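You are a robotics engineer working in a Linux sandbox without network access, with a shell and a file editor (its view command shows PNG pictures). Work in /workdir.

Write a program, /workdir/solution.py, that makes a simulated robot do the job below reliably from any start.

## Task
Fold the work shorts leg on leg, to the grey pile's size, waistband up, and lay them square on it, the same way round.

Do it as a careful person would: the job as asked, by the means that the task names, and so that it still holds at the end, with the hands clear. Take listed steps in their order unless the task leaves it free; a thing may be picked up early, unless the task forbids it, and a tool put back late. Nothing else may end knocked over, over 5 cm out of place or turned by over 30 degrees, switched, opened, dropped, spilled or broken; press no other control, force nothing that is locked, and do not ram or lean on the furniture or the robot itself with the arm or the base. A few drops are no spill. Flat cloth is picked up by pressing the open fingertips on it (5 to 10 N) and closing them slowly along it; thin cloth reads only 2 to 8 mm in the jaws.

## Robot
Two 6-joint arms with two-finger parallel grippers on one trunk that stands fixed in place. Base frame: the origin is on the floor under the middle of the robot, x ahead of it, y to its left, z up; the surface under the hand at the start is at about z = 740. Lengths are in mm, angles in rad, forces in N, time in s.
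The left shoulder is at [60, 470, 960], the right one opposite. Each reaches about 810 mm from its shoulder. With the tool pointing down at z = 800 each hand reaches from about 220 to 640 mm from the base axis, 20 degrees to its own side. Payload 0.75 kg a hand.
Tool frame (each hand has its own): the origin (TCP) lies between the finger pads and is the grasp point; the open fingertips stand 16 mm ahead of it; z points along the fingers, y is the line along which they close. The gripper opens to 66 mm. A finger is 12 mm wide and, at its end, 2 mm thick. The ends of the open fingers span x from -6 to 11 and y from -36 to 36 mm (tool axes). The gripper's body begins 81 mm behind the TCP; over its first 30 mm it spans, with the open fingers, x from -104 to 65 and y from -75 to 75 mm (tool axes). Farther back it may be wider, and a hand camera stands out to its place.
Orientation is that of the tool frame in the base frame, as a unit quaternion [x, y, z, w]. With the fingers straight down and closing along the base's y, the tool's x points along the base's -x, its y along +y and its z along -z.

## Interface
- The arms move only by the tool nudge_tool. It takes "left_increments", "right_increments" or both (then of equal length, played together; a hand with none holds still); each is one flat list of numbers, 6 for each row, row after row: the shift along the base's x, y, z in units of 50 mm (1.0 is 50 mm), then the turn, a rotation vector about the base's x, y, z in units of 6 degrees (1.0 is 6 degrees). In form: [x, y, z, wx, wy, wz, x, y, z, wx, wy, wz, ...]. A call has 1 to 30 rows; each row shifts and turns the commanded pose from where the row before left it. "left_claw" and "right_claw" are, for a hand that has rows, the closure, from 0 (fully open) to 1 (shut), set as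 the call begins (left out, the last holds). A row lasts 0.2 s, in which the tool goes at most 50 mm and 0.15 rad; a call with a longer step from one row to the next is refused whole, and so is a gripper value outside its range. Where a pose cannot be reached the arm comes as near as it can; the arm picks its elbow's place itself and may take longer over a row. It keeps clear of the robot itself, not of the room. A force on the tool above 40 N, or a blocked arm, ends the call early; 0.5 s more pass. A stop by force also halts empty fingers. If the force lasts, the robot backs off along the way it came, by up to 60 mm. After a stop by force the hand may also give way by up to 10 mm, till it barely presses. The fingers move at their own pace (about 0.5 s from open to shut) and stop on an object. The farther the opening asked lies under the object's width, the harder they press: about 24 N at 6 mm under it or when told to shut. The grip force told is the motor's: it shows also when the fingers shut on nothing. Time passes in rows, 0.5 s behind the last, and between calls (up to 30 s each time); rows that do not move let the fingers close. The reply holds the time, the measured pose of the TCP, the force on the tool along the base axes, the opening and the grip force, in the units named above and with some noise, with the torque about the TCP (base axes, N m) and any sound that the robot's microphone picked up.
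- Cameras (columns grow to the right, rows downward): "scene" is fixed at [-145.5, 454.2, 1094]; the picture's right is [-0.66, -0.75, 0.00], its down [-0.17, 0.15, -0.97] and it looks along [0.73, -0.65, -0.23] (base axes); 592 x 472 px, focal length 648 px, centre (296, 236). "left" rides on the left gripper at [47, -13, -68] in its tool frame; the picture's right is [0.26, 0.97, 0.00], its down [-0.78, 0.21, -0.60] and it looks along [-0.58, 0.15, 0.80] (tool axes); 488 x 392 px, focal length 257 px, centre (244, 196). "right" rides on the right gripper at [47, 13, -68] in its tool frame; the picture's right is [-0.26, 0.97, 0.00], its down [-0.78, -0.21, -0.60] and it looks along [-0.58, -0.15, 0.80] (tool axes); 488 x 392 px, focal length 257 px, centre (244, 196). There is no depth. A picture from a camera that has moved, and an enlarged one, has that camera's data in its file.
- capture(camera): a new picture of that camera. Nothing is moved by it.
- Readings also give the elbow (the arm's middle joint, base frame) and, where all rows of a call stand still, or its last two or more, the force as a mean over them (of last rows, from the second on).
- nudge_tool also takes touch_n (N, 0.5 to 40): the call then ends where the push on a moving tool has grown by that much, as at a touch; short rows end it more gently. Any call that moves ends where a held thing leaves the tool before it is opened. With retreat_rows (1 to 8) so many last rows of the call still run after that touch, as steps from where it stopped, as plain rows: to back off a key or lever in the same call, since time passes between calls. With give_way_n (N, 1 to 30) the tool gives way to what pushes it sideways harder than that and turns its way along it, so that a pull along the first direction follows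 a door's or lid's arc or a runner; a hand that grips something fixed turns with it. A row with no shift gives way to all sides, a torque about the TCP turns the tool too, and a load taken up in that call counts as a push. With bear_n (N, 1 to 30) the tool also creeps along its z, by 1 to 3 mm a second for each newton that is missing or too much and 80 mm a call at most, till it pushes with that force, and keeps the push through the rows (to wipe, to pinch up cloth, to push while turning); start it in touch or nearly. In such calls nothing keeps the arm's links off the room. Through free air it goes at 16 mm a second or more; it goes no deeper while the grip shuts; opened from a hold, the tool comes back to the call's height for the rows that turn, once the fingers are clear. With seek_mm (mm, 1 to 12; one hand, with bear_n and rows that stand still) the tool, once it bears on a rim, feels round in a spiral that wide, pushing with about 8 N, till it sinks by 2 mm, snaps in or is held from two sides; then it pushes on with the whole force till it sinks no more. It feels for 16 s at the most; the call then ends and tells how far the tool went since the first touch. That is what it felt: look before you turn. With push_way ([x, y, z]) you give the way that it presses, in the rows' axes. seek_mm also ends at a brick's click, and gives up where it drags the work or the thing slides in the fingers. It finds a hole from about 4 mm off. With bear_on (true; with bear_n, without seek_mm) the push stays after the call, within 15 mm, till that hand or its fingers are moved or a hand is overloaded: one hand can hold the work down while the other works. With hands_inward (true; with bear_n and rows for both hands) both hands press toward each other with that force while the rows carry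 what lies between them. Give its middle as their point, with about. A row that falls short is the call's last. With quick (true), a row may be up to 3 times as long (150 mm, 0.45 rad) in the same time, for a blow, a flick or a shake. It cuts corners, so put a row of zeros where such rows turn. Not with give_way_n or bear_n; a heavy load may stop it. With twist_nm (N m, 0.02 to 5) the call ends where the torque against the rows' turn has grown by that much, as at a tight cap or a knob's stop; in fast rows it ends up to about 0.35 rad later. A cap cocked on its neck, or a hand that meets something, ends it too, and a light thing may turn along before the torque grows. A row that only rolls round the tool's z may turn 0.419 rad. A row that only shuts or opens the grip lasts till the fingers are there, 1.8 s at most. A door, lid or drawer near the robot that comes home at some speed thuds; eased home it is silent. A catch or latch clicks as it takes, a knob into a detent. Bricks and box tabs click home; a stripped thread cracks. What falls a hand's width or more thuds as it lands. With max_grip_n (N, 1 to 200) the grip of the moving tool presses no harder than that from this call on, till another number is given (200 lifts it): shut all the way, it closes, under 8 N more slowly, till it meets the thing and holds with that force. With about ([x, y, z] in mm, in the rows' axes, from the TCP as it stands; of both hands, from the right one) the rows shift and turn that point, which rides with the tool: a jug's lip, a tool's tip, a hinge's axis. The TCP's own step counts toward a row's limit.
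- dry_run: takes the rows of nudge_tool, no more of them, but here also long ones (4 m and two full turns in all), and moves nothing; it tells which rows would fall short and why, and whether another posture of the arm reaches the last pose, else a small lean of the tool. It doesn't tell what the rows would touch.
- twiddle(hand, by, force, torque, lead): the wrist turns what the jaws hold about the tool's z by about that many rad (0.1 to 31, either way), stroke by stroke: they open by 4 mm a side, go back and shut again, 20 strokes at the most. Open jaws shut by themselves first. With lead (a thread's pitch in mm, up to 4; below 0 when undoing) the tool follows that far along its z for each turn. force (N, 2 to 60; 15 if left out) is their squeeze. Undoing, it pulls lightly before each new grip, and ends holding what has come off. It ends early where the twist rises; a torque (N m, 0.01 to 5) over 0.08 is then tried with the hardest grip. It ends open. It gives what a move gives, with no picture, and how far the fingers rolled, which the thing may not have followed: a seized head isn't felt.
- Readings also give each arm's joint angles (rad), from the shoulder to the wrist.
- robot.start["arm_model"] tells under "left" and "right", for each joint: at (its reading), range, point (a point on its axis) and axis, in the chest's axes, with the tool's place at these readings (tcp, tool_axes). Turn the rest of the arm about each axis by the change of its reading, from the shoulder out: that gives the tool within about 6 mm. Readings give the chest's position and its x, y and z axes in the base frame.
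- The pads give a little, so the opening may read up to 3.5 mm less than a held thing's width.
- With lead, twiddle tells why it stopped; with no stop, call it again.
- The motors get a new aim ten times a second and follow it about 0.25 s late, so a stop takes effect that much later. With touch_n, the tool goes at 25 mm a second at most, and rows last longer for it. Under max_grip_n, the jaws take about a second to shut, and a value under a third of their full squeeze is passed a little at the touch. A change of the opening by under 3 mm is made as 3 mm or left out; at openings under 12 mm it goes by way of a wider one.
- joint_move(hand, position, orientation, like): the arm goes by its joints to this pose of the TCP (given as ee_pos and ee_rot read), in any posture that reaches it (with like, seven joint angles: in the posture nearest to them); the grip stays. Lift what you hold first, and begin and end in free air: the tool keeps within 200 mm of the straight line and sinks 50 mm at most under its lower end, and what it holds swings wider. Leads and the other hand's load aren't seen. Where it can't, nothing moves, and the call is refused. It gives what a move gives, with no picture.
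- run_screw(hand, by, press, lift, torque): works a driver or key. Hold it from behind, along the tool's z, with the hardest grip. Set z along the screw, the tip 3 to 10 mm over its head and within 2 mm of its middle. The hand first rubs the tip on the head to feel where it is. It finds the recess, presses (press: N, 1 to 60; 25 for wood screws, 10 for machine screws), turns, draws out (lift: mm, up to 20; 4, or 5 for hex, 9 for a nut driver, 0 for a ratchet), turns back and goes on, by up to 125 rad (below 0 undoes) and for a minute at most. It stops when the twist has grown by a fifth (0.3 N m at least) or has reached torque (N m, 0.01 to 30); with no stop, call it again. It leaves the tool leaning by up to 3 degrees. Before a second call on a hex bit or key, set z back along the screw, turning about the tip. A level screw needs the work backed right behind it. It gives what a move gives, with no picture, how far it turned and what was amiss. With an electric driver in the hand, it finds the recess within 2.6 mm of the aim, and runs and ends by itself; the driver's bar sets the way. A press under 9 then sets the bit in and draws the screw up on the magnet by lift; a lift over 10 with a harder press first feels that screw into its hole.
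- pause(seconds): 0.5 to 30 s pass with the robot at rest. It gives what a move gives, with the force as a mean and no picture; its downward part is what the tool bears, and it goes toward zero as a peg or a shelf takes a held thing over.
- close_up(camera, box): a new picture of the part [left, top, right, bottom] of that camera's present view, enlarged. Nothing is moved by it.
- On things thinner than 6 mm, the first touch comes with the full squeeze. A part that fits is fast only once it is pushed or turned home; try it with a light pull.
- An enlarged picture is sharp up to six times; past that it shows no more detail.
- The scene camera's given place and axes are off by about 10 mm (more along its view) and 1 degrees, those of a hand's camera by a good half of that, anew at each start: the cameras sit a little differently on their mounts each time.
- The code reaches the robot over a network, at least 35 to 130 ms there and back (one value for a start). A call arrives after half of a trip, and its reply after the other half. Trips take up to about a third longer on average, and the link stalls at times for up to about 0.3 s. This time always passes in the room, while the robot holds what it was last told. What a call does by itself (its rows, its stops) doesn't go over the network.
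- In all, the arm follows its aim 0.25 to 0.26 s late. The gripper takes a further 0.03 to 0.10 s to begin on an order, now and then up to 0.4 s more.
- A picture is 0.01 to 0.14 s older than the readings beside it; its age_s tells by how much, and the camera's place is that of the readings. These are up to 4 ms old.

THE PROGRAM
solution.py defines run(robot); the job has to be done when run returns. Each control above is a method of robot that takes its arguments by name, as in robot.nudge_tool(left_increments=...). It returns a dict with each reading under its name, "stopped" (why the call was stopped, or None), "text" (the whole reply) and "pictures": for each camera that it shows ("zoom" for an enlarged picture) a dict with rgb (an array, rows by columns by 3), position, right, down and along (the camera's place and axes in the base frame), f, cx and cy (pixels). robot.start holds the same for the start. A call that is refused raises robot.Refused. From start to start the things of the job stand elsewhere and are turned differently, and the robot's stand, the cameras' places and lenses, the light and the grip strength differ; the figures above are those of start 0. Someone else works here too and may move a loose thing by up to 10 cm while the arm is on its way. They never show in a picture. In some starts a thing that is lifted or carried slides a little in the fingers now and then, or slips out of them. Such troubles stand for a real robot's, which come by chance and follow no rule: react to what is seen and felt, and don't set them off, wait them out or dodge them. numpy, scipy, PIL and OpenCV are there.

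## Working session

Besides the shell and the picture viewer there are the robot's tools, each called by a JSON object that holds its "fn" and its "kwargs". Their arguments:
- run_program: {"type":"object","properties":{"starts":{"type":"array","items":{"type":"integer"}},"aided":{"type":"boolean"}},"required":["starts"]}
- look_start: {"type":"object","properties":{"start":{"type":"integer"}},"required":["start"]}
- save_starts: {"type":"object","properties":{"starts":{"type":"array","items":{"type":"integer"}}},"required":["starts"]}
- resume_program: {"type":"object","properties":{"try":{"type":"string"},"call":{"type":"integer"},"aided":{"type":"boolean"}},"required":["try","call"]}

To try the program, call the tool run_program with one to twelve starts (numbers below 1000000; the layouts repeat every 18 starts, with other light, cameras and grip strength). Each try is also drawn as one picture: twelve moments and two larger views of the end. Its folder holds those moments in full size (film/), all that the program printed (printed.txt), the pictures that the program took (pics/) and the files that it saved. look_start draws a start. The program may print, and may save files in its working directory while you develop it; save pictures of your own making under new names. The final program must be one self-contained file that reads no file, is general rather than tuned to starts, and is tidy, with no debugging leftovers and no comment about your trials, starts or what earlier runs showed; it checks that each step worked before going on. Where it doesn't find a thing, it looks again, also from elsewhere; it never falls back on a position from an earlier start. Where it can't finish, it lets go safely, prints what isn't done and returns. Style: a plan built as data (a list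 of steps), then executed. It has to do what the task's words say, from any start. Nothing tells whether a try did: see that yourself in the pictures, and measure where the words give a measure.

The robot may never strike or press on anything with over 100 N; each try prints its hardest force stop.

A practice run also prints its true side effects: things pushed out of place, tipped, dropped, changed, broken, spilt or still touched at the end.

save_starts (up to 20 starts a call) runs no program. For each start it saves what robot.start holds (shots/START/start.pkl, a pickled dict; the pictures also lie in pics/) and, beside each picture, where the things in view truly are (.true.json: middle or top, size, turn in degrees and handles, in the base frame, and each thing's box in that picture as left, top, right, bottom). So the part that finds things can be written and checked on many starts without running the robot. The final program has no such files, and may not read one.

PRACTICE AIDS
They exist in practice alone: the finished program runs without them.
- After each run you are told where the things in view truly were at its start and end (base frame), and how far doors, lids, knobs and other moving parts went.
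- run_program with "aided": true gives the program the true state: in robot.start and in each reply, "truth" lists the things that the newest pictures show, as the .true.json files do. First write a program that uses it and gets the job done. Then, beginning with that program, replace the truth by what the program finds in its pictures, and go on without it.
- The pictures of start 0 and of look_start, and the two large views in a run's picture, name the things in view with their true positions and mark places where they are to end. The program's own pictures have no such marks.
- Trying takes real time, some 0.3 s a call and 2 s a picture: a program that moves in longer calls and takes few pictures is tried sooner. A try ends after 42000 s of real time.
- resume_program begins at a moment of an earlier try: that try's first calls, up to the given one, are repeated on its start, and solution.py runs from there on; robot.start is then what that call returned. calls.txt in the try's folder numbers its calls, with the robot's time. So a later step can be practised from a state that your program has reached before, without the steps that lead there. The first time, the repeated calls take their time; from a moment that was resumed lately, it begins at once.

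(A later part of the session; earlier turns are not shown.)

```bash
cd /workdir; for s in 54 63 70 71; do echo "=== $s"; awk '/STEP 2/,/STEP 6/' runs/040_start$s/log.txt | cut -c1-230 | head -70; done
```

```text
=== 54
STEP 2 close_legs after call 26
#27 t=36 j  l [230.5  92.7 845.7] F=[-2.  3.  1.] w=66.0 g=0.0 
#28 t=37 n left_claw=0.0 l [234.   81.7 795.4] F=[ 1. -1.  1.] w=66.0 g=0.0 
#29 t=38 n  l [232.7  85.6 756.3] F=[ 0. -1.  2.] w=66.0 g=0.1 
   settled l want [232.9  86.7 756. ] err [-0.2 -1.1  0.3] [-0.  -0.  -0.1]
   lowered True
#31 t=40 n bear_n=7 l [233.7  85.6 742.6] F=[-1.  2. 12.] w=66.0 g=0.1 roll=-0.2 M=0.20 
#32 t=42 n bear_n=7 l [237.2  24.1 742.9] F=[-1.  6.  7.] w=65.8 g=0.0 roll=0.2 M=-0.14 
#33 t=44 n  l [234.4  31.1 847.9] F=[-0.  1. -2.] w=66.0 g=0.0 
#34 t=46 j  l [331.3 469.  995.8] F=[ 3. -1.  1.] w=66.0 g=0.1 
STEP 3 lift_hem after call 34
#35 t=48 j  r [227.9 -33.9 844.8] F=[-1. -4. -1.] w=66.0 g=0.0 
#36 t=49 n right_claw=0.0 r [233.4 -24.7 796.4] F=[0. 1. 1.] w=66.0 g=0.0 
#37 t=50 n  r [231.1 -30.2 754.4] F=[0. 1. 2.] w=66.0 g=0.0 
   settled r want [231.5 -29.1 756. ] err [-0.4 -1.1 -1.6] [ 0.1 -0.3 -0.2]
   lowered True
#39 t=53 n bear_n=18 r [232.8 -29.6 744.1] F=[-2. -3. 16.] w=66.0 g=0.1 roll=0.4 M=-0.53 
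#40 t=55 n bear_n=18 r [233.4 -28.5 744.1] F=[-2. -7. 17.] w=65.7 g=0.1 roll=-0.3 M=0.27 
#41 t=56 n bear_n=18 r [233.9 -28.1 744.2] F=[ 1. -0. 19.] w=66.0 g=0.1 roll=0.3 M=-0.67 
#42 t=58 n bear_n=18 r [234.1 -27.8 744. ] F=[-2. -6. 18.] w=65.5 g=0.1 roll=-0.5 M=0.48 
#43 t=61 n right_claw=1,bear_n=18,max_grip_n=19 r [234.7 -26.4 743.8] F=[-1. -3. 18.] w=2.5 g=20.5 roll=-0.5 M=0.10 
#44 t=62 n right_claw=1,max_grip_n=18 r [234.7 -26.3 743.8] F=[-1. -3. 17.] w=2.5 g=20.2 
#45 t=63 n right_claw=1,max_grip_n=200 r [234.7 -26.3 743.8] F=[-1. -4. 18.] w=2.5 g=20.1 
#46 t=64 n  r [230.9 -35.8 762.8] F=[ 2.  4. -2.] w=2.3 g=19.6 
#47 t=65 n  r [234.4 -29.8 785.8] F=[ 1. -0. -3.] w=2.3 g=19.7 
#48 t=66 n right_claw=1,max_grip_n=18 r [234.4 -29.5 786.1] F=[ 0. -0. -2.] w=2.3 g=20.2 
#49 t=66 n right_claw=1,max_grip_n=200 r [234.4 -29.1 786.6] F=[ 0.  1. -3.] w=2.3 g=20.3 
   TRUTH the hem [[166, -275, 743], [143, 225, 743], [637, 198, 746], [654, -197, 749]] neck [661.0, 0.0, 743.0] top 814.0 open 0.94 piles [(407.0, 490.0, -2.0), (401.0, 496.0, -5.0)]
#51 t=69 n  r [238.4  23.8 967.6] F=[ 2.  2. -1.] w=2.3 g=19.9 
   settled r want [235.   20.  970.1] err [ 3.4  3.8 -2.5] [-0.9  0.3  0.2]
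STEP 4 pinch_waistband after call 51
#52 t=72 j  l [525.3  -4.7 960.5] F=[-4.  5. -0.] w=66.0 g=0.0 
#54 t=73 j  l [ 496.6   21.9 1053.3] F=[ 5. -4.  2.] w=66.0 g=0.1 
   NECK (559,-17,-20.6)
   TRUTH  [[145, 62, 741], [143, 224, 743], [629, 175, 744], [492, -190, 749]] neck [562.0, -9.0, 742.0] top 992.0 open 0.65 piles [(407.0, 490.0, -2.0), (401.0, 496.0, -5.0)]
#56 t=74 n  r [263.   26.3 958.9] F=[-0. -1. -0.] w=2.3 g=19.8 
#57 t=76 j  l [528.5  -1.5 839.4] F=[-4.  6. -1.] w=66.0 g=0.2 
#58 t=77 n left_claw=0.25 l [533.2  -5.5 799.9] F=[ 1. -1.  1.] w=50.1 g=0.0 
#59 t=79 n  l [528.6  -4.9 748.7] F=[-4.  8.  1.] w=47.8 g=2.4 
#60 t=80 n  l [530.3  -4.2 750.1] F=[-3.  6.  1.] w=49.0 g=0.0 
#61 t=81 n  l [530.8  -5.7 752.6] F=[-4.  4.  0.] w=49.0 g=0.1 
#62 t=81 n  l [530.2  -5.6 752.5] F=[-1.  2. -0.] w=49.0 g=0.0 
#63 t=82 n  l [529.4  -6.9 751.8] F=[ 6. -6. -1.] w=49.0 g=0.0 
   settled l want [530.9  -6.  756. ] err [-1.5 -0.9 -4.2] [ 0.1  0.3 -0. ]
   lowered True
#65 t=85 n bear_n=16 l [537.5 -16.  746.3] F=[-6.  6. 16.] w=49.1 g=0.6 roll=-1.0 M=0.44 
#66 t=87 n bear_n=16 l [538.  -16.8 745.9] F=[-4.  5. 15.] w=49.1 g=0.8 roll=-0.0 M=0.11 
#67 t=90 n left_claw=1,bear_n=16,max_grip_n=19 l [539.1 -20.5 746.1] F=[-2.  3. 17.] w=5.7 g=18.4 roll=-0.6 M=0.01 
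#68 t=90 n left_claw=1,max_grip_n=18 l [539.1 -20.5 746.1] F=[-2.  3. 16.] w=5.7 g=17.6 
#69 t=91 n left_claw=1,max_grip_n=200 l [539.1 -20.4 746.1] F=[-3.  2. 17.] w=5.7 g=17.8 
#70 t=92 n  l [529.6  -8.8 748.1] F=[ 6. -7. -2.] w=5.5 g=17.0 
#71 t=94 n  l [537.4 -16.3 779.5] F=[-1.  1. -3.] w=5.5 g=17.0 
#72 t=94 n left_claw=1,max_grip_n=18 l [538.2 -17.1 781.4] F=[-0.  0. -3.] w=5.5 g=17.3 
#73 t=95 n left_claw=1,max_grip_n=200 l [538.3 -17.3 781.9] F=[-1.  1. -3.] w=5.5 g=17.5 
   TRUTH the hem [[151, 65, 741], [143, 225, 742], [625, 148, 747], [511, -167, 749]] neck [559.0, -25.0, 788.0] top 977.0 open 0.63 piles [(407.0, 490.0, -2.0), (401.0, 496.0, -5.0)]
STEP 5 lay_leg_on_leg after call 74
#75 t=101 n  l [ 692.3  117.4 1139.1] F=[-7.  2. -5.] w=5.3 g=16.9 r [ 513.  -218.5 1028.9] F=[-4. -1. -2.] w=2.3 g=19.8 
#76 t=102 n left_claw=1,max_grip_n=18 l [ 692.4  117.3 1139.2] F=[-8.  2. -4.] w=5.3 g=16.6 r [ 513.1 -218.6 1028.9] F=[-3. -1. -3.] w=2.3 g=20.0 
#77 t=102 n left_claw=1,max_grip_n=200 l [ 692.5  117.3 1139.4] F=[-7.  2. -4.] w=5.3 g=16.8 r [ 513.2 -218.6 1028.9] F=[-3. -1. -2.] w=2.3 g=20.2 
#78 t=105 n  l [ 707.4  145.4 1000.2] F=[ 0. -3.  1.] w=5.3 g=16.5 r [ 527.7 -209.9 1045.5] F=[-2.  1. -2.] w=2.3 g=20.4 
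#79 t=105 n  l [708.8 149.1 990.7] F=[-1. -4.  1.] w=5.3 g=16.4 
   settled r want [ 529.2 -210.6 1048. ] err [-1.4  1.8 -2.5] [0.1 0.5 0.5] l want [710.8 154.2 990. ] err [-2.1 -5.1  0.7] [-0.2 -0.4 -0.4]
#80 t=107 n  l [708.4 149.6 989.5] F=[-1. -3.  2.] w=5.3 g=17.1 r [ 527.7 -208.5 1045.3] F=[ 2.  4. -1.] w=2.3 g=19.7 
   TRUTH the shorts [[479, -278, 799], [446, 2, 742], [728, 169, 792], [739, 131, 838]] neck [724.0, 161.0, 989.0] top 1065.0 open 0.19 piles [(407.0, 490.0, -2.0), (401.0, 496.0, -5.0)]
   PROBE hang     waist [26, -9, -197] [-2, -35, -152] neck [17, -8, 0] hem [-84, 12, -246] [151, 167, -303] span 404 w 5.3 2.3
#83 t=113 n  l [526.9 281.7 767.6] F=[ 1. -5. -2.] w=5.2 g=16.8 r [276.5 -47.1 786.3] F=[ 1. -0.  1.] w=2.3 g=20.2 
#84 t=115 n  l [518.8 289.9 758.1] F=[ 0. -4. -3.] w=5.2 g=16.9 r [250.  -22.4 753.7] F=[ 0. -2.  1.] w=2.3 g=20.3 
#85 t=116 n left_claw=0.6 l [523.9 303.  757.9] F=[ 2. -1. -0.] w=26.3 g=0.0 r [243.2 -20.8 753.3] F=[-1. -3.  1.] w=26.4 g=0.0 
#86 t=117 n  l [504.8 313.7 782.7] F=[ 3. -1. -2.] w=26.3 g=0.1 r [237.4   4.5 751.8] F=[-2. -5.  1.] w=26.4 g=0.0 
#87 t=119 n  l [503.1 315.4 877.7] F=[ 0. -1. -2.] w=26.3 g=0.0 r [244.5  16.  854.9] F=[ 1.  2. -2.] w=26.4 g=0.1 
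=== 63
STEP 2 close_legs after call 26
#27 t=36 j  l [280.7  37.8 844.5] F=[-1.  2.  0.] w=65.9 g=0.2 
#28 t=37 n left_claw=0.0 l [285.5  30.3 794.9] F=[ 0. -0.  0.] w=65.9 g=0.1 
#29 t=38 n  l [282.4  32.6 755.7] F=[ 1. -0.  1.] w=65.9 g=0.1 
   settled l want [282.9  32.8 756. ] err [-0.5 -0.2 -0.3] [ 0.1 -0.2  0.2]
   lowered True
#31 t=40 n bear_n=7 l [282.2  32.  741.9] F=[-2.  4. 12.] w=65.9 g=0.0 roll=-0.1 M=0.34 
#32 t=43 n bear_n=7 l [287.1 -31.2 741.4] F=[-3.  7.  9.] w=65.9 g=0.0 roll=0.0 M=0.11 
#33 t=44 n  l [284.5 -28.2 840.6] F=[ 1. -0. -2.] w=65.9 g=0.1 
#34 t=47 j  l [329.9 469.  995.6] F=[2. 0. 0.] w=65.9 g=0.0 
STEP 3 lift_hem after call 34
#35 t=48 j  r [277.2 -88.8 845.3] F=[-2. -3.  0.] w=65.9 g=0.0 
#36 t=49 n right_claw=0.0 r [283.3 -80.4 794.6] F=[-0.  1.  2.] w=65.9 g=0.1 
#37 t=50 n  r [280.6 -85.2 757. ] F=[0. 1. 2.] w=65.9 g=0.0 
   settled r want [280.6 -83.8 756. ] err [ 0.  -1.4  1. ] [-0.2 -0.   0.3]
   lowered True
#39 t=53 n bear_n=18 r [281.9 -83.  743.8] F=[-2. -3. 18.] w=65.9 g=0.0 roll=0.4 M=-0.53 
#40 t=55 n bear_n=18 r [282.2 -82.9 743.8] F=[-3. -6. 20.] w=65.8 g=0.1 roll=-0.3 M=0.35 
#41 t=56 n bear_n=18 r [283.  -82.2 743.7] F=[-1. -4. 21.] w=65.9 g=0.1 roll=0.5 M=-0.67 
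#42 t=58 n bear_n=18 r [283.3 -82.  743.8] F=[-2. -5. 18.] w=65.8 g=0.0 roll=-0.4 M=0.40 
#43 t=61 n right_claw=1,bear_n=18,max_grip_n=19 r [283.8 -79.  743.8] F=[-1. -1. 19.] w=7.4 g=19.2 roll=-0.2 M=0.08 
#44 t=62 n right_claw=1,max_grip_n=18 r [283.8 -79.  743.8] F=[-1. -2. 17.] w=7.4 g=19.6 
#45 t=63 n right_claw=1,max_grip_n=200 r [283.8 -79.  743.8] F=[-0. -1. 18.] w=7.4 g=19.4 
#46 t=65 n  r [278.6 -89.6 764.7] F=[ 3.  2. -3.] w=2.4 g=30.1 
#47 t=66 n  r [282.7 -81.4 784.9] F=[ 1.  0. -4.] w=2.4 g=30.6 
#48 t=66 n right_claw=1,max_grip_n=18 r [283.3 -80.8 786.1] F=[ 0.  0. -2.] w=2.6 g=18.3 
#49 t=68 n right_claw=1,max_grip_n=200 r [283.4 -80.5 786.6] F=[ 0. -0. -2.] w=2.4 g=29.9 
   TRUTH the hem [[210, -318, 742], [191, 171, 743], [685, 147, 746], [699, -247, 749]] neck [711.0, -51.0, 743.0] top 809.0 open 0.93 piles [(382.0, 453.0, 2.0), (375.0, 458.0, -1.0)]
#51 t=71 n  r [ 238.9   25.5 1013.1] F=[ 0.  0. -4.] w=2.4 g=30.3 
#52 t=71 n  r [ 238.6   23.5 1018.7] F=[ 4.  5. -0.] w=2.4 g=29.6 
   settled r want [ 235.    20.  1017.5] err [3.6 3.5 1.2] [-0.  -0.2  0. ]
STEP 4 pinch_waistband after call 52
#53 t=73 j  l [ 516.9   37.4 1020. ] F=[-4.  2. -1.] w=65.9 g=0.1 
   NECK (489,-61,-35.7)
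   TRUTH  [[222, 69, 775], [191, 171, 742], [598, 125, 745], [370, -196, 749]] neck [498.0, -47.0, 743.0] top 1038.0 open 0.45 piles [(382.0, 453.0, 2.0), (375.0, 458.0, -1.0)]
#55 t=74 n  r [ 259.8   21.3 1009.4] F=[ 0. -0. -1.] w=2.4 g=30.0 
#56 t=76 j  l [460.5 -40.  840. ] F=[-3.  5.  0.] w=65.9 g=0.0 
#57 t=77 n left_claw=0.25 l [465.5 -45.7 796.2] F=[ 1. -0.  0.] w=49.9 g=0.0 
#58 t=78 n  l [464.5 -41.1 750.5] F=[-5.  6.  1.] w=49.9 g=0.1 
#59 t=79 n  l [466.  -43.  756.3] F=[-3.  6.  2.] w=49.9 g=0.1 
   settled l want [465.1 -43.4 756. ] err [1.  0.5 0.3] [0.3 0.  0.3]
   lowered True
#61 t=82 n bear_n=16 l [472.2 -51.5 745.6] F=[-5.  6. 17.] w=49.3 g=0.1 roll=-0.5 M=0.25 
#62 t=84 n bear_n=16 l [472.5 -51.7 745.4] F=[-5.  6. 18.] w=49.3 g=0.1 roll=0.3 M=-0.18 
#63 t=87 n left_claw=1,bear_n=16,max_grip_n=19 l [473.3 -55.8 746.2] F=[ 1. -2. 17.] w=6.4 g=18.6 roll=0.2 M=0.02 
#64 t=88 n left_claw=1,max_grip_n=18 l [473.3 -55.8 746.2] F=[ 1. -3. 17.] w=6.4 g=18.5 
#65 t=89 n left_claw=1,max_grip_n=200 l [473.7 -55.6 746.1] F=[ 1. -2. 16.] w=5.4 g=30.2 
#66 t=90 n  l [464.3 -42.5 746.9] F=[ 4. -7. -1.] w=5.0 g=29.9 
#67 t=92 n  l [470.9 -52.1 780.8] F=[ 1. -2. -4.] w=5.0 g=30.3 
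#68 t=93 n left_claw=1,max_grip_n=18 l [472.2 -52.8 782.9] F=[ 4. -6. -3.] w=5.4 g=19.2 
#69 t=94 n left_claw=1,max_grip_n=200 l [472.3 -53.2 784. ] F=[ 5. -7. -2.] w=5.0 g=29.9 
   TRUTH the hem [[235, 74, 764], [191, 172, 742], [602, 77, 745], [390, -185, 749]] neck [497.0, -65.0, 795.0] top 1025.0 open 0.44 piles [(382.0, 453.0, 2.0), (375.0, 458.0, -1.0)]
STEP 5 lay_leg_on_leg after call 70
#71 t=100 n  l [ 688.    93.7 1137.1] F=[-7.  2. -4.] w=5.0 g=30.0 r [ 509.7 -238.1 1031.4] F=[-3. -1. -2.] w=2.4 g=29.9 
#72 t=101 n left_claw=1,max_grip_n=18 l [ 687.9   93.9 1138.4] F=[-8.  2. -5.] w=5.1 g=18.8 r [ 509.6 -237.8 1031.5] F=[-3.  1. -0.] w=2.6 g=18.5 
#73 t=102 n left_claw=1,max_grip_n=200 l [ 689.5   93.7 1138.2] F=[ 0. -2. -1.] w=5.0 g=30.0 r [ 510.  -238.1 1031.6] F=[-4.  0. -2.] w=2.4 g=29.8 
#74 t=104 n  l [ 704.3  126.9 1001.5] F=[-1. -4.  0.] w=5.0 g=30.0 r [ 530.5 -221.4 1042.8] F=[-4. -0. -5.] w=2.4 g=30.4 
#75 t=105 n  l [705.4 128.3 986.4] F=[-7. -2. -2.] w=5.0 g=29.8 
#76 t=106 n  l [707.7 131.6 986.3] F=[-2. -8.  1.] w=5.0 g=30.0 r [ 529.  -219.4 1042.5] F=[ 2.  6. -4.] w=2.4 g=30.2 
#77 t=107 n  l [707.  130.2 987.5] F=[-5. -6.  1.] w=5.0 g=29.9 r [ 529.7 -221.9 1040.1] F=[ 9. 10. -1.] w=2.4 g=30.2 
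#78 t=108 n  l [707.5 129.9 988.1] F=[-8. -6.  0.] w=5.0 g=30.2 r [ 527.9 -222.9 1043.1] F=[10. 11. -3.] w=2.4 g=30.4 
   settled r want [ 529.2 -226.6 1048. ] err [-1.3  3.7 -4.9] [-0.1  0.7  0.4] l want [710.8 138.1 990. ] err [-3.4 -8.2 -1.9] [-0.2  0.2 -0.6]
#79 t=109 n  l [707.4 129.8 988.4] F=[-7. -6. -0.] w=5.0 g=29.6 r [ 528.  -223.2 1044.2] F=[ 9. 12. -2.] w=2.4 g=29.9 
   TRUTH the shorts [[526, -282, 802], [447, -53, 742], [730, 151, 795], [737, 112, 826]] neck [725.0, 157.0, 990.0] top 1065.0 open 0.18 piles [(382.0, 453.0, 2.0), (375.0, 458.0, -1.0)]
   PROBE hang     waist [28, -10, -193] [-2, -34, -162] neck [32, -3, 1] hem [-51, -26, -242] [115, 149, -302] span 399 w 5.0 2.4
#82 t=115 n  l [529.1 264.  774.4] F=[ -5. -15.  -1.] w=5.0 g=29.9 r [285.5 -74.5 807.8] F=[ 9. 11. -1.] w=2.4 g=30.2 
#83 t=117 n  l [524.9 278.5 765.6] F=[ -7. -10.   1.] w=4.8 g=29.7 r [255.4 -43.2 754.4] F=[7. 6. 1.] w=2.4 g=30.1 
#84 t=118 n left_claw=0.6 l [544.1 325.8 766.6] F=[-0.  0.  0.] w=26.9 g=0.1 r [237.9 -41.5 751.2] F=[-0.  0.  1.] w=26.4 g=0.0 
#85 t=119 n  l [524.9 336.3 783.5] F=[ 3. -1. -2.] w=26.9 g=0.0 r [231.9 -18.9 748.6] F=[-2. -5.  1.] w=26.4 g=0.1 
#86 t=121 n  l [521.9 337.9 880.4] F=[ 1. -0. -3.] w=26.9 g=0.1 r [239.1  -8.7 850.7] F=[ 0.  1. -2.] w=26.4 g=0.1 
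=== 70
STEP 2 close_legs after call 24
#25 t=37 j  l [278.1  36.3 844.3] F=[-3.  4.  1.] w=66.1 g=0.1 
#26 t=38 n left_claw=0.0 l [283.6  28.5 796.2] F=[ 0. -0.  1.] w=66.1 g=0.0 
#27 t=39 n  l [279.5  34.1 755.6] F=[ 0. -1.  1.] w=66.1 g=0.1 
   settled l want [280.   31.8 756. ] err [-0.4  2.2 -0.4] [-0.4 -0.2  0.3]
   lowered True
#29 t=42 n bear_n=7 l [278.3  34.1 742.7] F=[-1.  2. 10.] w=66.1 g=0.0 roll=-0.6 M=0.30 
#30 t=44 n bear_n=7 l [283.8 -32.7 743. ] F=[-3.  7.  8.] w=65.8 g=0.1 roll=-0.1 M=-0.11 
#31 t=46 n  l [281.3 -28.3 841.7] F=[ 0. -2. -2.] w=66.1 g=0.0 
#32 t=48 j  l [330.1 469.  995.4] F=[ 2. -0.  1.] w=66.1 g=0.0 
STEP 3 lift_hem after call 32
#33 t=50 j  r [272.9 -92.2 845.5] F=[-4. -2.  2.] w=66.1 g=0.1 
#34 t=51 n right_claw=0.0 r [277.5 -84.3 793.1] F=[1. 0. 1.] w=66.1 g=0.1 
#35 t=52 n  r [277.4 -84.2 755.4] F=[0. 0. 1.] w=66.1 g=0.1 
   settled r want [276.3 -86.5 756. ] err [ 1.1  2.3 -0.6] [ 0.5 -0.3  0.1]
   lowered True
#37 t=55 n bear_n=18 r [278.5 -83.7 741.6] F=[-1. -2. 17.] w=66.1 g=0.1 roll=0.7 M=-0.56 
#38 t=56 n bear_n=18 r [278.7 -83.1 741.5] F=[-4. -6. 19.] w=65.8 g=0.1 roll=-0.2 M=0.23 
#39 t=58 n bear_n=18 r [279.6 -82.2 741.6] F=[-0. -2. 21.] w=66.1 g=0.1 roll=0.4 M=-0.57 
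#40 t=59 n bear_n=18 r [279.6 -82.2 741.7] F=[-3. -4. 17.] w=66.1 g=0.1 roll=-0.3 M=0.31 
#41 t=63 n right_claw=1,bear_n=18,max_grip_n=19 r [280.9 -80.4 741.6] F=[ 0. -1. 19.] w=8.7 g=17.1 roll=-0.1 M=-0.10 
#42 t=64 n right_claw=1,max_grip_n=18 r [280.9 -80.4 741.6] F=[ 0. -0. 19.] w=8.7 g=17.6 
#43 t=64 n right_claw=1,max_grip_n=200 r [280.9 -80.5 741.6] F=[ 0. -2. 18.] w=8.7 g=17.6 
#44 t=66 n  r [276.5 -89.1 763.2] F=[ 3.  2. -3.] w=7.8 g=15.5 
#45 t=67 n  r [278.5 -84.2 784.2] F=[ 1.  1. -3.] w=7.8 g=15.2 
#46 t=68 n right_claw=1,max_grip_n=18 r [278.5 -84.3 784.9] F=[ 1. -1. -3.] w=7.8 g=15.6 
#47 t=69 n right_claw=1,max_grip_n=200 r [278.5 -83.8 785.4] F=[ 2.  2. -2.] w=2.6 g=26.5 
   TRUTH the hem [[215, -324, 743], [187, 160, 745], [681, 147, 747], [704, -247, 749]] neck [711.0, -51.0, 743.0] top 810.0 open 0.92 piles [(422.0, 450.0, 3.0), (416.0, 455.0, 0.0)]
#49 t=73 n  r [ 242.4   26.7 1018.3] F=[-1. -3. -3.] w=2.6 g=26.1 
#50 t=74 n  r [ 235.5   23.4 1012.8] F=[2. 6. 1.] w=2.6 g=25.6 
   settled r want [ 235.    20.  1017.9] err [ 0.5  3.4 -5.2] [-0.4 -0.2 -0.1]
STEP 4 pinch_waistband after call 50
#51 t=76 j  l [ 514.9   37.3 1019.8] F=[-4.  2. -1.] w=66.1 g=0.2 
   NECK (482,-46,-32.1)
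   TRUTH  [[214, 87, 763], [186, 161, 741], [587, 143, 745], [386, -198, 749]] neck [491.0, -32.0, 742.0] top 1034.0 open 0.43 piles [(422.0, 450.0, 3.0), (416.0, 455.0, 0.0)]
#53 t=77 n  r [ 258.5   20.3 1005.9] F=[0. 1. 1.] w=2.6 g=25.8 
#54 t=79 j  l [452.6 -27.2 840.3] F=[-4.  6. -0.] w=66.1 g=0.0 
#55 t=80 n left_claw=0.25 l [455.7 -28.4 792.2] F=[-4.  4.  1.] w=49.9 g=0.1 
#56 t=81 n  l [459.3 -29.5 758.6] F=[-1.  2.  2.] w=49.9 g=0.1 
#57 t=82 n  l [459.4 -29.9 756.5] F=[-0.  0.  1.] w=49.9 g=0.1 
   settled l want [456.9 -30.  756. ] err [2.5 0.  0.5] [-0.2 -0.3  0.2]
   lowered True
#59 t=85 n bear_n=16 l [463.7 -36.9 744.4] F=[-3.  3. 17.] w=49.3 g=0.0 roll=-0.6 M=0.21 
#60 t=88 n left_claw=1,bear_n=16,max_grip_n=19 l [467.3 -36.7 744.6] F=[-2.  2. 17.] w=6.1 g=17.2 roll=-0.7 M=0.08 
#61 t=89 n left_claw=1,max_grip_n=18 l [467.3 -36.7 744.6] F=[-1.  3. 18.] w=6.1 g=17.9 
#62 t=90 n left_claw=1,max_grip_n=200 l [467.4 -36.7 744.6] F=[-2.  4. 17.] w=6.1 g=17.5 
#63 t=91 n  l [457.2 -25.4 748.3] F=[ 6. -7. -2.] w=5.5 g=16.0 
#64 t=93 n  l [465.6 -35.4 783.2] F=[ 0. -0. -2.] w=5.5 g=15.3 
#65 t=94 n left_claw=1,max_grip_n=18 l [465.6 -35.7 783.7] F=[ 1. -0. -2.] w=5.5 g=15.3 
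#66 t=94 n left_claw=1,max_grip_n=200 l [466.3 -36.1 784.6] F=[ 2. -2. -2.] w=5.5 g=15.7 
   TRUTH the hem [[242, 105, 758], [186, 161, 741], [596, 94, 745], [414, -176, 749]] neck [492.0, -40.0, 801.0] top 1023.0 open 0.42 piles [(422.0, 450.0, 3.0), (416.0, 455.0, 0.0)]
STEP 5 lay_leg_on_leg after call 67
#68 t=101 n  l [ 693.3   91.2 1135.1] F=[-7.  1. -4.] w=4.9 g=26.0 r [ 506.8 -241.  1028.1] F=[-4. -1. -3.] w=2.3 g=26.1 
#69 t=102 n left_claw=1,max_grip_n=18 l [ 693.8   90.8 1136.5] F=[-4. -0. -2.] w=5.2 g=15.8 r [ 507.2 -240.7 1028.5] F=[-4. -1. -2.] w=2.6 g=15.7 
#70 t=104 n left_claw=1,max_grip_n=200 l [ 693.6   90.3 1136.3] F=[-7.  2. -4.] w=4.9 g=26.1 r [ 507.3 -240.7 1028.6] F=[-1.  2. -1.] w=2.3 g=26.1 
#71 t=106 n  l [ 706.1  118.3 1002. ] F=[-2. -3.  1.] w=4.9 g=25.7 r [ 528.2 -230.2 1047.3] F=[-4.  0. -5.] w=2.3 g=25.8 
#72 t=107 n  l [708.4 120.4 984. ] F=[-9. -1. -1.] w=4.9 g=26.4 
#73 t=107 n  l [710.9 123.3 987. ] F=[-8. -3. -1.] w=4.9 g=26.2 
   settled r want [ 525.9 -231.6 1048. ] err [ 0.3  6.2 -0.9] [0.3 0.5 0.6] l want [713.8 129.9 990. ] err [-3.  -6.6 -3. ] [-0.2  0.6 -0.5]
#74 t=109 n  l [711.  123.5 987.4] F=[-8. -3. -1.] w=4.9 g=26.0 r [ 526.3 -225.3 1046.9] F=[ 1.  4. -3.] w=2.3 g=25.6 
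   TRUTH the shorts [[508, -269, 797], [456, -42, 742], [734, 153, 805], [744, 110, 831]] neck [721.0, 158.0, 998.0] top 1070.0 open 0.19 piles [(422.0, 450.0, 3.0), (416.0, 455.0, 0.0)]
   PROBE hang     waist [37, -6, -182] [3, -35, -156] neck [35, 7, 10] hem [-46, -6, -249] [129, 147, -304] span 399 w 4.9 2.3
#77 t=115 n  l [538.1 264.2 772.5] F=[-1. -8. -2.] w=4.9 g=25.9 r [278.  -65.5 787.4] F=[4. 4. 1.] w=2.3 g=26.2 
#78 t=117 n  l [526.7 275.9 759.1] F=[ 0. -4. -2.] w=4.9 g=26.0 r [251.3 -38.7 752.5] F=[ 1. -2.  1.] w=2.3 g=26.1 
#79 t=118 n left_claw=0.6 l [534.3 293.2 759.3] F=[ 2. -1. -1.] w=26.7 g=0.0 r [243.2 -36.2 751.8] F=[-2. -2.  1.] w=26.4 g=0.0 
#80 t=120 n  l [516.8 304.2 784.5] F=[ 4. -2. -3.] w=27.0 g=0.2 r [236.7 -13.1 748.8] F=[-2. -6.  2.] w=26.4 g=0.0 
#81 t=122 n  l [516.5 306.5 877.9] F=[ 1.  1. -2.] w=27.0 g=0.0 r [243.   -1.  853.6] F=[ 0.  0. -2.] w=26.4 g=0.1 
#82 t=123 n left_claw=0 l [517.9 305.  880.5] F=[ 2. -0. -2.] w=65.8 g=0.0 r [243.4  -1.  854. ] F=[-0.  1. -2.] w=66.1 g=0.1 
#83 t=125 j  l [331.5 469.1 995.2] F=[ 3. -1.  0.] w=65.8 g=0.1 
#84 t=126 j  r [ 416.4 -146.6  984.9] F=[-0.  0. -2.] w=66.1 g=0.1 
=== 71
STEP 2 close_legs after call 24
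#25 t=35 j  l [282.4 138.3 846.1] F=[-2.  3.  1.] w=66.1 g=0.0 
#26 t=36 n left_claw=0.0 l [286.9 130.5 794.2] F=[ 1. -1.  2.] w=66.1 g=0.1 
#27 t=37 n  l [284.9 132.5 756.1] F=[ 1. -0.  1.] w=66.1 g=0.0 
   settled l want [284.4 133.2 756. ] err [ 0.6 -0.8  0.1] [-0.1 -0.2  0.1]
   lowered True
#29 t=40 n bear_n=7 l [285.2 132.3 740.5] F=[ 0.  2. 16.] w=66.1 g=0.1 roll=-0.2 M=0.47 
#30 t=42 n bear_n=7 l [285.   70.7 739.8] F=[-1.  6.  9.] w=66.1 g=0.0 roll=0.1 M=0.08 
#31 t=44 n  l [279.9  75.7 845.6] F=[ 1. -0. -2.] w=66.1 g=0.0 
#32 t=46 j  l [331.2 468.5 995.7] F=[4. 0. 1.] w=66.1 g=0.0 
STEP 3 lift_hem after call 32
#33 t=48 j  r [277.2  13.4 842.7] F=[-3. -6.  0.] w=66.1 g=0.1 
#34 t=48 n right_claw=0.0 r [283.4  19.5 795.6] F=[1. 1. 0.] w=66.1 g=0.0 
#35 t=49 n  r [281.7  16.8 756.6] F=[1. 1. 1.] w=66.1 g=0.1 
   settled r want [280.6  17.5 756. ] err [ 1.1 -0.6  0.6] [-0.1 -0.1 -0.4]
   lowered True
#37 t=53 n bear_n=18 r [282.6  18.7 745. ] F=[-1. -6. 17.] w=66.1 g=0.0 roll=0.4 M=-0.55 
#38 t=54 n bear_n=18 r [283.3  20.  745. ] F=[-3. -7. 16.] w=65.5 g=0.0 roll=-0.2 M=0.35 
#39 t=55 n bear_n=18 r [284.2  20.7 745.1] F=[ 2. -0. 20.] w=66.1 g=0.0 roll=0.6 M=-0.75 
#40 t=57 n bear_n=18 r [284.5  20.7 745.2] F=[-2. -7. 17.] w=65.5 g=0.0 roll=-0.4 M=0.44 
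#41 t=61 n right_claw=1,bear_n=18,max_grip_n=19 r [284.9  23.8 745.2] F=[ 2.  1. 18.] w=8.1 g=16.1 roll=-0.1 M=-0.14 
#42 t=62 n right_claw=1,max_grip_n=18 r [284.9  23.8 745.2] F=[ 2.  2. 18.] w=8.1 g=15.7 
#43 t=63 n right_claw=1,max_grip_n=200 r [285.   23.8 745.3] F=[ 1.  1. 18.] w=5.8 g=27.7 
#44 t=64 n  r [279.6  11.1 755.7] F=[ 4.  5. -2.] w=2.3 g=28.0 
#45 t=65 n  r [284.5  20.9 786.4] F=[ 0. -0. -3.] w=2.3 g=27.8 
#46 t=66 n right_claw=1,max_grip_n=18 r [284.6  21.2 787.9] F=[ 2.  2. -2.] w=2.6 g=17.2 
#47 t=67 n right_claw=1,max_grip_n=200 r [285.6  22.6 789.6] F=[ 3.  6. -2.] w=2.3 g=28.2 
   TRUTH the hem [[210, -215, 744], [191, 277, 743], [684, 247, 746], [700, -148, 749]] neck [710.0, 49.0, 743.0] top 814.0 open 0.93 piles [(422.0, 536.0, 1.0), (416.0, 541.0, -1.0)]
#49 t=69 n  r [237.2  27.3 944.5] F=[ 3.  5. -1.] w=2.3 g=28.1 
#50 t=70 n  r [236.3  19.3 939.2] F=[ 3.  6. -1.] w=2.3 g=28.2 
   settled r want [235.  20. 940.] err [ 1.3 -0.7 -0.8] [-0.  -0.3 -0.3]
STEP 4 pinch_waistband after call 50
#51 t=72 j  l [ 521.2   40.2 1011.3] F=[-4.  3. -1.] w=66.1 g=0.2 
#53 t=73 j  l [ 490.    67.5 1054.5] F=[ 5. -4.  2.] w=66.1 g=0.0 
#55 t=75 j  l [520.   40.9 972.1] F=[-4.  3. -1.] w=66.1 g=0.1 
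#57 t=76 j  l [ 526.    38.6 1012.2] F=[ 1.  0. -2.] w=66.1 g=0.0 
FAIL the waistband was not found
#59 t=78 n left_claw=0 l [ 526.9   39.2 1013.2] F=[ 3. -2. -1.] w=66.1 g=0.0 r [235.1  19.7 941. ] F=[ 1.  4. -1.] w=66.1 g=0.0 
#60 t=80 j  l [331.5 468.6 995.4] F=[ 2. -0.  1.] w=66.1 g=0.0 
#61 t=82 j  r [ 331.  -398.3  995.4] F=[3. 1. 1.] w=66.1 g=0.0 
   TRUTH END [[167, 35, 692], [190, 277, 742], [631, 219, 745], [531, -158, 749]] neck [582.0, 30.0, 742.0] top 772.0 open 0.7 piles [(422.0, 536.0, 1.0), (416.0, 541.0, -1.0)]
   INPILE END corners [[97, -696], [203, -321], [-236, -255], [-248, -576]] own [[-264, -496], [-236, -255], [203, -321], [97, -696]] neck [151, -509] top 772.0
HOME (430,533,-0.1) (430,533,-0.1)
```

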